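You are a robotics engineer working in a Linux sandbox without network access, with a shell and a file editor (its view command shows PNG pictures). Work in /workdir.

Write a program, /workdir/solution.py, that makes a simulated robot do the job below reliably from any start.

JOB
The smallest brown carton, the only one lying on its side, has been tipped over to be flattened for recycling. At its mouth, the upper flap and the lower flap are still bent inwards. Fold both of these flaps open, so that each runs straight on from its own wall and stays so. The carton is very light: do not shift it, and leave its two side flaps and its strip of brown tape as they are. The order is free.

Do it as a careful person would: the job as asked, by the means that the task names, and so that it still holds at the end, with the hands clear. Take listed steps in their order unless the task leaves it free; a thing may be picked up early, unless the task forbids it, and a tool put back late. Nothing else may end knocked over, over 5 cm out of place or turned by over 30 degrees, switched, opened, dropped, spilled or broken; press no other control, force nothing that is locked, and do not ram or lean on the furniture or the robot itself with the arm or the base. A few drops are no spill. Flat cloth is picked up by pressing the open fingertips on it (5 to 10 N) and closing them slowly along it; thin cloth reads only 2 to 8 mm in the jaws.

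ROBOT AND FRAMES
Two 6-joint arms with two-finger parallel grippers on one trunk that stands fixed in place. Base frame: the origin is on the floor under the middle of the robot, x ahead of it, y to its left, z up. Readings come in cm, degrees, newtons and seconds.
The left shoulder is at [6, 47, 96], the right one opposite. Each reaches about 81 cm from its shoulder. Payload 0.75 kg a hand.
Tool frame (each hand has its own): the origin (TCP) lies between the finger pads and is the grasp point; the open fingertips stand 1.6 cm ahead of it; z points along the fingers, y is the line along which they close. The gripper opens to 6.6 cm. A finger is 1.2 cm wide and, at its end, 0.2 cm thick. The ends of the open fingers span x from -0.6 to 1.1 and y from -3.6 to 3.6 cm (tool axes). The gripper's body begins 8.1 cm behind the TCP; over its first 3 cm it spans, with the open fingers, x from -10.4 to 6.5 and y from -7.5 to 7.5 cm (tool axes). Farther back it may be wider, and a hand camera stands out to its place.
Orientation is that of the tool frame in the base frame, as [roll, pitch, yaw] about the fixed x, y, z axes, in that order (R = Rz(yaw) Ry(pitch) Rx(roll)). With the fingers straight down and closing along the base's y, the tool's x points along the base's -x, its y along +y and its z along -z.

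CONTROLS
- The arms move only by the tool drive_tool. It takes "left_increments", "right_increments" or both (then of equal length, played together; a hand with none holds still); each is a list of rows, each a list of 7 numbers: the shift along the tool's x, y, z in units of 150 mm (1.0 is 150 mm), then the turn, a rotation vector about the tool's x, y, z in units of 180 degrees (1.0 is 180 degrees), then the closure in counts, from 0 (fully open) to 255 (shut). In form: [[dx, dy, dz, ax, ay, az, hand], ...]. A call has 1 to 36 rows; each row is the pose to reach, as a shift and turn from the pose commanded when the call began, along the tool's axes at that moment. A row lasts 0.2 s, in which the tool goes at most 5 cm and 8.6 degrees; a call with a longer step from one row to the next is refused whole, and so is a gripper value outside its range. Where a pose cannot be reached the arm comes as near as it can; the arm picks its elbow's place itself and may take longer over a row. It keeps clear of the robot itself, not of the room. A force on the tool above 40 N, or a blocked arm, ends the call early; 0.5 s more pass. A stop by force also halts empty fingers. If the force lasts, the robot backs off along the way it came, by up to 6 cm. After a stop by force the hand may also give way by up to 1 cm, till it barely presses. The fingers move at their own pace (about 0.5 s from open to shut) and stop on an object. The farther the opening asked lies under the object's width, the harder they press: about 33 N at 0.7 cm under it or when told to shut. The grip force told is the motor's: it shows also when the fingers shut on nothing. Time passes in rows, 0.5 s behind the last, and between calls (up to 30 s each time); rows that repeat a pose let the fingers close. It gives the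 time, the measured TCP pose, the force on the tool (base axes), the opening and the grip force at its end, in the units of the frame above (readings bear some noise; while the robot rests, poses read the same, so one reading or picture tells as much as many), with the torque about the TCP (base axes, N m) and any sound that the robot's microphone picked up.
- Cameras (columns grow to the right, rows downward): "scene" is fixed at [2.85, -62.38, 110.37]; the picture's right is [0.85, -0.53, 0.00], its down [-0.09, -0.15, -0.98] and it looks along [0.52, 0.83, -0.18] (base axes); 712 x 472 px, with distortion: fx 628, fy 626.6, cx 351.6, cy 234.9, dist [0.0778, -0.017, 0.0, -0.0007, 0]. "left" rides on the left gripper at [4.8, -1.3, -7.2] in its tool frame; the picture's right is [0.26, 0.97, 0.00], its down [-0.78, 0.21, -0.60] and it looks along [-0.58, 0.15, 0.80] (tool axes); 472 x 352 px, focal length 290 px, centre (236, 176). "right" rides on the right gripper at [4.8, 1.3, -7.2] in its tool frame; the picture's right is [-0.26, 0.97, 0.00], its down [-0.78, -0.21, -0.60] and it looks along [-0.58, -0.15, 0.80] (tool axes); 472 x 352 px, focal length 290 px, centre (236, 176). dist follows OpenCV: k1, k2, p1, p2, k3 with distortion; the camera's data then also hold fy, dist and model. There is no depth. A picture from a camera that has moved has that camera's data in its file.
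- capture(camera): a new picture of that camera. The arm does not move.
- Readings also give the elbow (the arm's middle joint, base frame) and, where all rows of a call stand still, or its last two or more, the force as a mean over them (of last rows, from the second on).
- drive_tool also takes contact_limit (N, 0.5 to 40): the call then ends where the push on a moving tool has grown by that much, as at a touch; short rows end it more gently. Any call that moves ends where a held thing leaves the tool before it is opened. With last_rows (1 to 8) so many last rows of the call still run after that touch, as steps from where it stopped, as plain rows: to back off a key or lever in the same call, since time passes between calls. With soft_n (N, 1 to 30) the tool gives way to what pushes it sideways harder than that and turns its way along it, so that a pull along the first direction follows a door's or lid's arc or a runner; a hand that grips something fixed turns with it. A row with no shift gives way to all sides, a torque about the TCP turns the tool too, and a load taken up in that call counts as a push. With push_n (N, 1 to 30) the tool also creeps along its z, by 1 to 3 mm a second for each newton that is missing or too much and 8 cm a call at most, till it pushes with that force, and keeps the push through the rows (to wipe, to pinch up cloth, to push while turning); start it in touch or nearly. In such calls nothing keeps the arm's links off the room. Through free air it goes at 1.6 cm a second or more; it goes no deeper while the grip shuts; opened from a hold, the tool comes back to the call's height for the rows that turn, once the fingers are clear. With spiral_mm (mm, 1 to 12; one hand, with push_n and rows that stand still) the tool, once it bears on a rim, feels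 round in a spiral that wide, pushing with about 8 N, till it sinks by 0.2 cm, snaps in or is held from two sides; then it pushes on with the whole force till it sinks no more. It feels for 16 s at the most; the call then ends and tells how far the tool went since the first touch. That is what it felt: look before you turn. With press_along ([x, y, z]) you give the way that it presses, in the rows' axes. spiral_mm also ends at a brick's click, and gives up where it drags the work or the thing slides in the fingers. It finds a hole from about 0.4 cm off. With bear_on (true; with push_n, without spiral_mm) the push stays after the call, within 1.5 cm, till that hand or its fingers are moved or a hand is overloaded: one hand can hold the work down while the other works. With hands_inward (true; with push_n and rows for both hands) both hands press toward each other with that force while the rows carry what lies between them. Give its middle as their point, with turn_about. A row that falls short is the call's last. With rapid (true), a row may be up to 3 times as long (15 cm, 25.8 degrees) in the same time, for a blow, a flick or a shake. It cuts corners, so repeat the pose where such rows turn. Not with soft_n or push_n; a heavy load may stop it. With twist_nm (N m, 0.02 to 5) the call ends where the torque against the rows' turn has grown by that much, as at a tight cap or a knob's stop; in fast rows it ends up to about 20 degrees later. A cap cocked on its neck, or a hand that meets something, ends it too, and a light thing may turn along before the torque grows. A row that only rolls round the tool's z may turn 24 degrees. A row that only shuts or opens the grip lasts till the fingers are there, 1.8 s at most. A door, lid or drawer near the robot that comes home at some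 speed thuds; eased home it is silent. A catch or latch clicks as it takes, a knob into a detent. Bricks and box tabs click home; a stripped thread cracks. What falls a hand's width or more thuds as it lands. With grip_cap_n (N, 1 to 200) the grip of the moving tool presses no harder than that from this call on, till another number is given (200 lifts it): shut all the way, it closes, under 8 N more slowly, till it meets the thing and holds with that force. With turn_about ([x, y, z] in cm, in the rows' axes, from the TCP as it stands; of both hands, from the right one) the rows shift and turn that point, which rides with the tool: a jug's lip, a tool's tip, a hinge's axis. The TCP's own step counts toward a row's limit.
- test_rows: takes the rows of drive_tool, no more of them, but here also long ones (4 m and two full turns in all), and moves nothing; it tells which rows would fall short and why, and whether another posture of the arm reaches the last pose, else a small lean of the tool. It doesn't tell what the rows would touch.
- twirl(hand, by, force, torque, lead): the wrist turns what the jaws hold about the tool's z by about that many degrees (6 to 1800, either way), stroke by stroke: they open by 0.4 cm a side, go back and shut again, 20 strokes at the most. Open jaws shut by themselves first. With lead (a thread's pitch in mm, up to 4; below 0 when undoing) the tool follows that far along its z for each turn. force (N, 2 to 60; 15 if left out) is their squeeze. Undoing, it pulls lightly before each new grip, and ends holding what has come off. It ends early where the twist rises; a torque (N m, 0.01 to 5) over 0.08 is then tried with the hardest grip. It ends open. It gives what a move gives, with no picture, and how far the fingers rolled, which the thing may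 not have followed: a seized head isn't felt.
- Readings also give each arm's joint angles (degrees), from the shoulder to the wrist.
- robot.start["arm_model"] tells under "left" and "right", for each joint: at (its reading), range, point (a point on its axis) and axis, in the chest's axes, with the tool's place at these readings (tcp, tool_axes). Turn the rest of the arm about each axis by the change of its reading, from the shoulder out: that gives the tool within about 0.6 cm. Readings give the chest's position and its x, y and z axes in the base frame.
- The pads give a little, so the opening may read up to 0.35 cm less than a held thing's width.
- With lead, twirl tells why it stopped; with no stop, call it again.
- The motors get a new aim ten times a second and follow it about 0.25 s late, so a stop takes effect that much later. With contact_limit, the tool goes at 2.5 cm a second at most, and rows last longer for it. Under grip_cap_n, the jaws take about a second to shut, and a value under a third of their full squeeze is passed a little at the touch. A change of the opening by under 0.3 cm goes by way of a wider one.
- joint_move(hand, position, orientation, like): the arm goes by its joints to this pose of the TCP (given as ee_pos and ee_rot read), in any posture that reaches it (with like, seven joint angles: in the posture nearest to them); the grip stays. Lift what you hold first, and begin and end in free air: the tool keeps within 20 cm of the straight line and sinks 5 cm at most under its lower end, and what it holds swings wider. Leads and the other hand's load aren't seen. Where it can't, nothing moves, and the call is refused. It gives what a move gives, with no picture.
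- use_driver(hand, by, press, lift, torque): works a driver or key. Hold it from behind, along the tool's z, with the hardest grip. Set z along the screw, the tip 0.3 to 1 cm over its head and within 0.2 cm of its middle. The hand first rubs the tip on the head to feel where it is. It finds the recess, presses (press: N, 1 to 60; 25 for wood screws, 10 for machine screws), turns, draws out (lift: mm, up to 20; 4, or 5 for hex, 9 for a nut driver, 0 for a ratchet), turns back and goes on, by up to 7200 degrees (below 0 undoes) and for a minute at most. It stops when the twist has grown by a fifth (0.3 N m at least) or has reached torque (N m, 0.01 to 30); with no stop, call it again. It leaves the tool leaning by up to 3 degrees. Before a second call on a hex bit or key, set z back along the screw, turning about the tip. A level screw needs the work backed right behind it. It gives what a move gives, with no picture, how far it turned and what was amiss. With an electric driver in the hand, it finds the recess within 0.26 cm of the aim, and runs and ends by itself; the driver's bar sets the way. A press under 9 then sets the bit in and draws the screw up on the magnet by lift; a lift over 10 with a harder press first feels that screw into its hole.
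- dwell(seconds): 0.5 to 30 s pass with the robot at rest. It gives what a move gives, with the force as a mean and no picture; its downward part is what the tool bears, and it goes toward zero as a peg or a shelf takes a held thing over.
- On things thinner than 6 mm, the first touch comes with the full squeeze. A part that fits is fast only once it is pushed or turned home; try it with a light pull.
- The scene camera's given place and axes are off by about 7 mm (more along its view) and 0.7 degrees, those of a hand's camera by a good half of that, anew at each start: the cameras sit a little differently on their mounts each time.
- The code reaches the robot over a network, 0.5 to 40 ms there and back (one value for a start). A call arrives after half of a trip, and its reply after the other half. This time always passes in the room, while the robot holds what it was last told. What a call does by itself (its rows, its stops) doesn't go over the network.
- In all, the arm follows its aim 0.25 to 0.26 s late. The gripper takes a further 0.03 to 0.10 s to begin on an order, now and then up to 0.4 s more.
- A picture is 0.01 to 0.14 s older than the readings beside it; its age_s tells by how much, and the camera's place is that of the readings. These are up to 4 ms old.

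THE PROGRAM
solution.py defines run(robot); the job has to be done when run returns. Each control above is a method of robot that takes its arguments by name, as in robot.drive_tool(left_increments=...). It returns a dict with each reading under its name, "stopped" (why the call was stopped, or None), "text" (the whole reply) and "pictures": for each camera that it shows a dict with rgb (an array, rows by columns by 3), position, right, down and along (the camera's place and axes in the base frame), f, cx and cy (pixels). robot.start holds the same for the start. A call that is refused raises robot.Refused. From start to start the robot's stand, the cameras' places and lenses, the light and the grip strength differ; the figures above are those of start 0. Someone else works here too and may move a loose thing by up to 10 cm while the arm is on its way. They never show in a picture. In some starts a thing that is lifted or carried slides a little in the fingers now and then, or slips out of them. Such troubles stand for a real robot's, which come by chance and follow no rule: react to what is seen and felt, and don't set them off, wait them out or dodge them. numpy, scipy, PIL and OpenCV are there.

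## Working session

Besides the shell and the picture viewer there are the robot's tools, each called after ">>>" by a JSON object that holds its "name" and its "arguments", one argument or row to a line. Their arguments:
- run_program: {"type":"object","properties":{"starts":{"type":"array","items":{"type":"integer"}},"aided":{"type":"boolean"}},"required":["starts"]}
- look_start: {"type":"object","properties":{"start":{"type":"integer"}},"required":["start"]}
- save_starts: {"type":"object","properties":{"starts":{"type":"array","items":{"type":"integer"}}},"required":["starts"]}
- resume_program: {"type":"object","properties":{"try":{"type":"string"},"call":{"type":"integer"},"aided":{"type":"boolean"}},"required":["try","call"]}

Start 0 reads:
time: 0.0
left_ee_pos: [34.3, 8.92, 102.54]
left_ee_rot: [179.3, -0.5, 179.9]
left_contact_force: [0.4, 0.0, -1.3]
left_ft_torque: [0.01, 0.01, 0.0]
left_width: 6.59
left_finger_force: 0.1
left_joint angles: [53.4, 24.3, 0.0, 62.6, 0.0, 94.0, 53.3]
left_elbow: [16.46, 32.53, 120.8]
right_ee_pos: [30.4, -18.2, 108.6]
right_ee_rot: [-179.4, -0.4, -179.9]
right_contact_force: [-0.3, 0.3, 0.4]
right_ft_torque: [-0.01, 0.0, -0.01]
right_width: 6.6
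right_finger_force: 0.0
right_joint angles: [49.7, 4.3, 0.0, 79.8, 0.0, 96.7, 49.6]
right_elbow: [11.39, -40.9, 125.52]
chest position: [0.0, 0.01, 95.99]
chest axes: [[1.0, -0.0002, 0.0], [0.0002, 1.0, 0.0], [0.0, 0.0, 1.0]]
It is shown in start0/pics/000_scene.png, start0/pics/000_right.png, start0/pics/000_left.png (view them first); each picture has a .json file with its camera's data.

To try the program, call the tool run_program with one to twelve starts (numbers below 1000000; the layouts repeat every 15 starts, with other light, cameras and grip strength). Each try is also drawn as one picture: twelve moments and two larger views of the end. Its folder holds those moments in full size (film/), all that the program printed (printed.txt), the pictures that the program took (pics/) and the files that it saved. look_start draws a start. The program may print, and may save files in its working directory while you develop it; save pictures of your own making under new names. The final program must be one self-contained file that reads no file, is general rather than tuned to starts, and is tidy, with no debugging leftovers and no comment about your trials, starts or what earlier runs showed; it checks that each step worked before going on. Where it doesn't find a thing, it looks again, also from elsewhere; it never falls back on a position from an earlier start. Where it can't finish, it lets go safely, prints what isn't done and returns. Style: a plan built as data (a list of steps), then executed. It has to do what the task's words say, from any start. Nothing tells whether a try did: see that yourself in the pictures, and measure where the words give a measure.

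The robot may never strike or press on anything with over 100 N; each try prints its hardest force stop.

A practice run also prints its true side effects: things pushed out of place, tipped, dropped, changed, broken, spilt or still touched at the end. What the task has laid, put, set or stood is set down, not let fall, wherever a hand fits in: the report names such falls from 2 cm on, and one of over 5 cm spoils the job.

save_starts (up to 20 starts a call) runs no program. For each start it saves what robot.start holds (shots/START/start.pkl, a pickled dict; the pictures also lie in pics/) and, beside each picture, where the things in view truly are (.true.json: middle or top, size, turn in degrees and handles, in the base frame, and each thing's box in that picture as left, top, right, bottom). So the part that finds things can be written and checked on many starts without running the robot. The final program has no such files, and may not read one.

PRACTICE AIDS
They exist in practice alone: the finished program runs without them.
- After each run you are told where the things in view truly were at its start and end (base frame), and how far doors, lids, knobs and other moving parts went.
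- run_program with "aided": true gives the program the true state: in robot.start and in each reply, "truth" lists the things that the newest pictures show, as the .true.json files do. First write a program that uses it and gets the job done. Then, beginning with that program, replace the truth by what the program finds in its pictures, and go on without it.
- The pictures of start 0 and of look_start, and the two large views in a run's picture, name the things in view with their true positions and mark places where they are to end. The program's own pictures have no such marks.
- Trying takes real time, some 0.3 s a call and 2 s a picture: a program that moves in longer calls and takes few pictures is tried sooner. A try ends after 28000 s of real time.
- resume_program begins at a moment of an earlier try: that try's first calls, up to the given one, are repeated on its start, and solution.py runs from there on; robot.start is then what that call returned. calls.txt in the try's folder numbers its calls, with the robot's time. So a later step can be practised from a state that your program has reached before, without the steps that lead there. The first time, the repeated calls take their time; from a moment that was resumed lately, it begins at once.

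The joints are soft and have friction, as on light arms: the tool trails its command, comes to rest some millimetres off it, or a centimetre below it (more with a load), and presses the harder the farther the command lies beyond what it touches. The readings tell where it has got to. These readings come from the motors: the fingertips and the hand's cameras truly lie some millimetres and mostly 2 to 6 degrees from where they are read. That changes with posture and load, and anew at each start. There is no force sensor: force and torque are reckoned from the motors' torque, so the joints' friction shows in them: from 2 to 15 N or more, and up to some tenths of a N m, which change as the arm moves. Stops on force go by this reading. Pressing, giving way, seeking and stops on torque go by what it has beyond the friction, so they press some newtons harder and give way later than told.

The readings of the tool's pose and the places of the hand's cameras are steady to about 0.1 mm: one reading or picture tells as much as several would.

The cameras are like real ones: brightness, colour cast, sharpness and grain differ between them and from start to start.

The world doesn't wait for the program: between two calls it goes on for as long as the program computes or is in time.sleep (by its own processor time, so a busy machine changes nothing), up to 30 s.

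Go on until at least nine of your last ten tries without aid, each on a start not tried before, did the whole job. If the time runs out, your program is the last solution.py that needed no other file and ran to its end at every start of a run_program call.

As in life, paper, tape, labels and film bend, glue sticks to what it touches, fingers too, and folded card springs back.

```bash
cd /workdir; ls -laR . | head -50; cat start0/pics/*.json
```

```text
.:
total 16
drwxr-xr-x  4 agent agent 4096 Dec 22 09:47 .
drwxr-xr-x 22 root  root  4096 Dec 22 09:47 ..
drwxr-xr-x  2 agent agent 4096 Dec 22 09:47 pics
drwxr-xr-x  3 agent agent 4096 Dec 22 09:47 start0

./pics:
total 8
drwxr-xr-x 2 agent agent 4096 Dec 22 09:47 .
drwxr-xr-x 4 agent agent 4096 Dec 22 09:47 ..

./start0:
total 12
drwxr-xr-x 3 agent agent 4096 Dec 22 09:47 .
drwxr-xr-x 4 agent agent 4096 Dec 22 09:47 ..
drwxr-xr-x 2 agent agent 4096 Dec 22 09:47 pics

./start0/pics:
total 844
drwxr-xr-x 2 agent agent   4096 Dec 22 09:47 .
drwxr-xr-x 3 agent agent   4096 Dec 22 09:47 ..
-rw-r--r-- 1 agent agent    194 Jan  1  1970 000_left.json
-rw-r--r-- 1 agent agent 216269 Jan  1  1970 000_left.png
-rw-r--r-- 1 agent agent    199 Jan  1  1970 000_right.json
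-rw-r--r-- 1 agent agent 223811 Jan  1  1970 000_right.png
-rw-r--r-- 1 agent agent    270 Jan  1  1970 000_scene.json
-rw-r--r-- 1 agent agent 401339 Jan  1  1970 000_scene.png
{"position": [29.46, 7.58, 109.77], "right": [-0.2554, 0.9668, 0.0119], "down": [0.7804, 0.1988, 0.5929], "along": [0.5709, 0.1607, -0.8051], "f": 289.8, "cx": 236.0, "cy": 176.0, "age_s": 0.04}{"position": [25.66, -16.91, 115.92], "right": [0.2541, 0.9671, -0.0134], "down": [0.7805, -0.1969, 0.5934], "along": [0.5713, -0.1612, -0.8048], "f": 289.8, "cx": 236.0, "cy": 176.0, "age_s": 0.026}{"position": [2.85, -62.38, 110.37], "right": [0.8476, -0.5306, 0.0], "down": [-0.0948, -0.1514, -0.9839], "along": [0.5221, 0.834, -0.1786], "f": 628.0, "cx": 351.6, "cy": 234.9, "fy": 626.6, "dist": [0.0778, -0.017, 0.0, -0.0007, 0], "model": "radial", "age_s": 0.084}
```

View /workdir/start0/pics/000_scene.png

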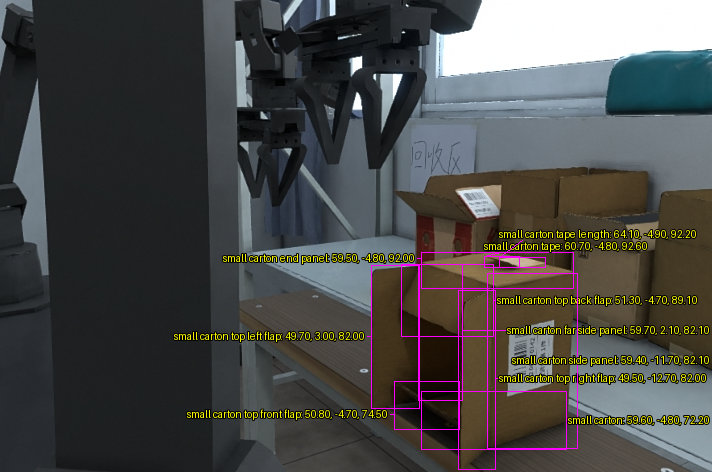

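View /workdir/start0/pics/000_right.png

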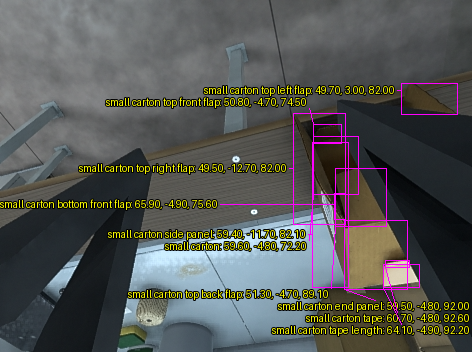

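View /workdir/start0/pics/000_left.png

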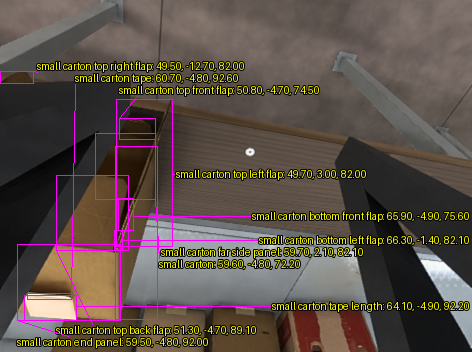

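>>> {"name": "save_starts", "arguments": {
  "starts": [0,1,2,3,4,5,6,7,8,9,10,11,12,13,14,15,16,17,18,19]
}}

```text
shots/0: start.pkl, pics/000_scene.true.json, pics/000_right.true.json, pics/000_left.true.json
shots/1: start.pkl, pics/000_scene.true.json, pics/000_right.true.json, pics/000_left.true.json
shots/2: start.pkl, pics/000_scene.true.json, pics/000_right.true.json, pics/000_left.true.json
shots/3: start.pkl, pics/000_scene.true.json, pics/000_right.true.json, pics/000_left.true.json
shots/4: start.pkl, pics/000_scene.true.json, pics/000_right.true.json, pics/000_left.true.json
shots/5: start.pkl, pics/000_scene.true.json, pics/000_right.true.json, pics/000_left.true.json
shots/6: start.pkl, pics/000_scene.true.json, pics/000_right.true.json, pics/000_left.true.json
shots/7: start.pkl, pics/000_scene.true.json, pics/000_right.true.json, pics/000_left.true.json
shots/8: start.pkl, pics/000_scene.true.json, pics/000_right.true.json, pics/000_left.true.json
shots/9: start.pkl, pics/000_scene.true.json, pics/000_right.true.json, pics/000_left.true.json
shots/10: start.pkl, pics/000_scene.true.json, pics/000_right.true.json, pics/000_left.true.json
shots/11: start.pkl, pics/000_scene.true.json, pics/000_right.true.json, pics/000_left.true.json
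shots/12: start.pkl, pics/000_scene.true.json, pics/000_right.true.json, pics/000_left.true.json
shots/13: start.pkl, pics/000_scene.true.json, pics/000_right.true.json, pics/000_left.true.json
shots/14: start.pkl, pics/000_scene.true.json, pics/000_right.true.json, pics/000_left.true.json
shots/15: start.pkl, pics/000_scene.true.json, pics/000_right.true.json, pics/000_left.true.json
shots/16: start.pkl, pics/000_scene.true.json, pics/000_right.true.json, pics/000_left.true.json
shots/17: start.pkl, pics/000_scene.true.json, pics/000_right.true.json, pics/000_left.true.json
shots/18: start.pkl, pics/000_scene.true.json, pics/000_right.true.json, pics/000_left.true.json
shots/19: start.pkl, pics/000_scene.true.json, pics/000_right.true.json, pics/000_left.true.json
```

```bash
cd /workdir; ls -R shots | head -40; nproc; free -g; python3 -V; pip list 2>/dev/null
```

```text
shots:
0
1
10
11
12
13
14
15
16
17
18
19
2
3
4
5
6
7
8
9

shots/0:
pics
start.pkl

shots/0/pics:
000_left.json
000_left.png
000_left.true.json
000_right.json
000_right.png
000_right.true.json
000_scene.json
000_scene.png
000_scene.true.json

shots/1:
pics
start.pkl
2
               total        used        free      shared  buff/cache   available
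Mem:               3           0           3           0           0           3
Swap:              0           0           0
Python 3.13.15
```

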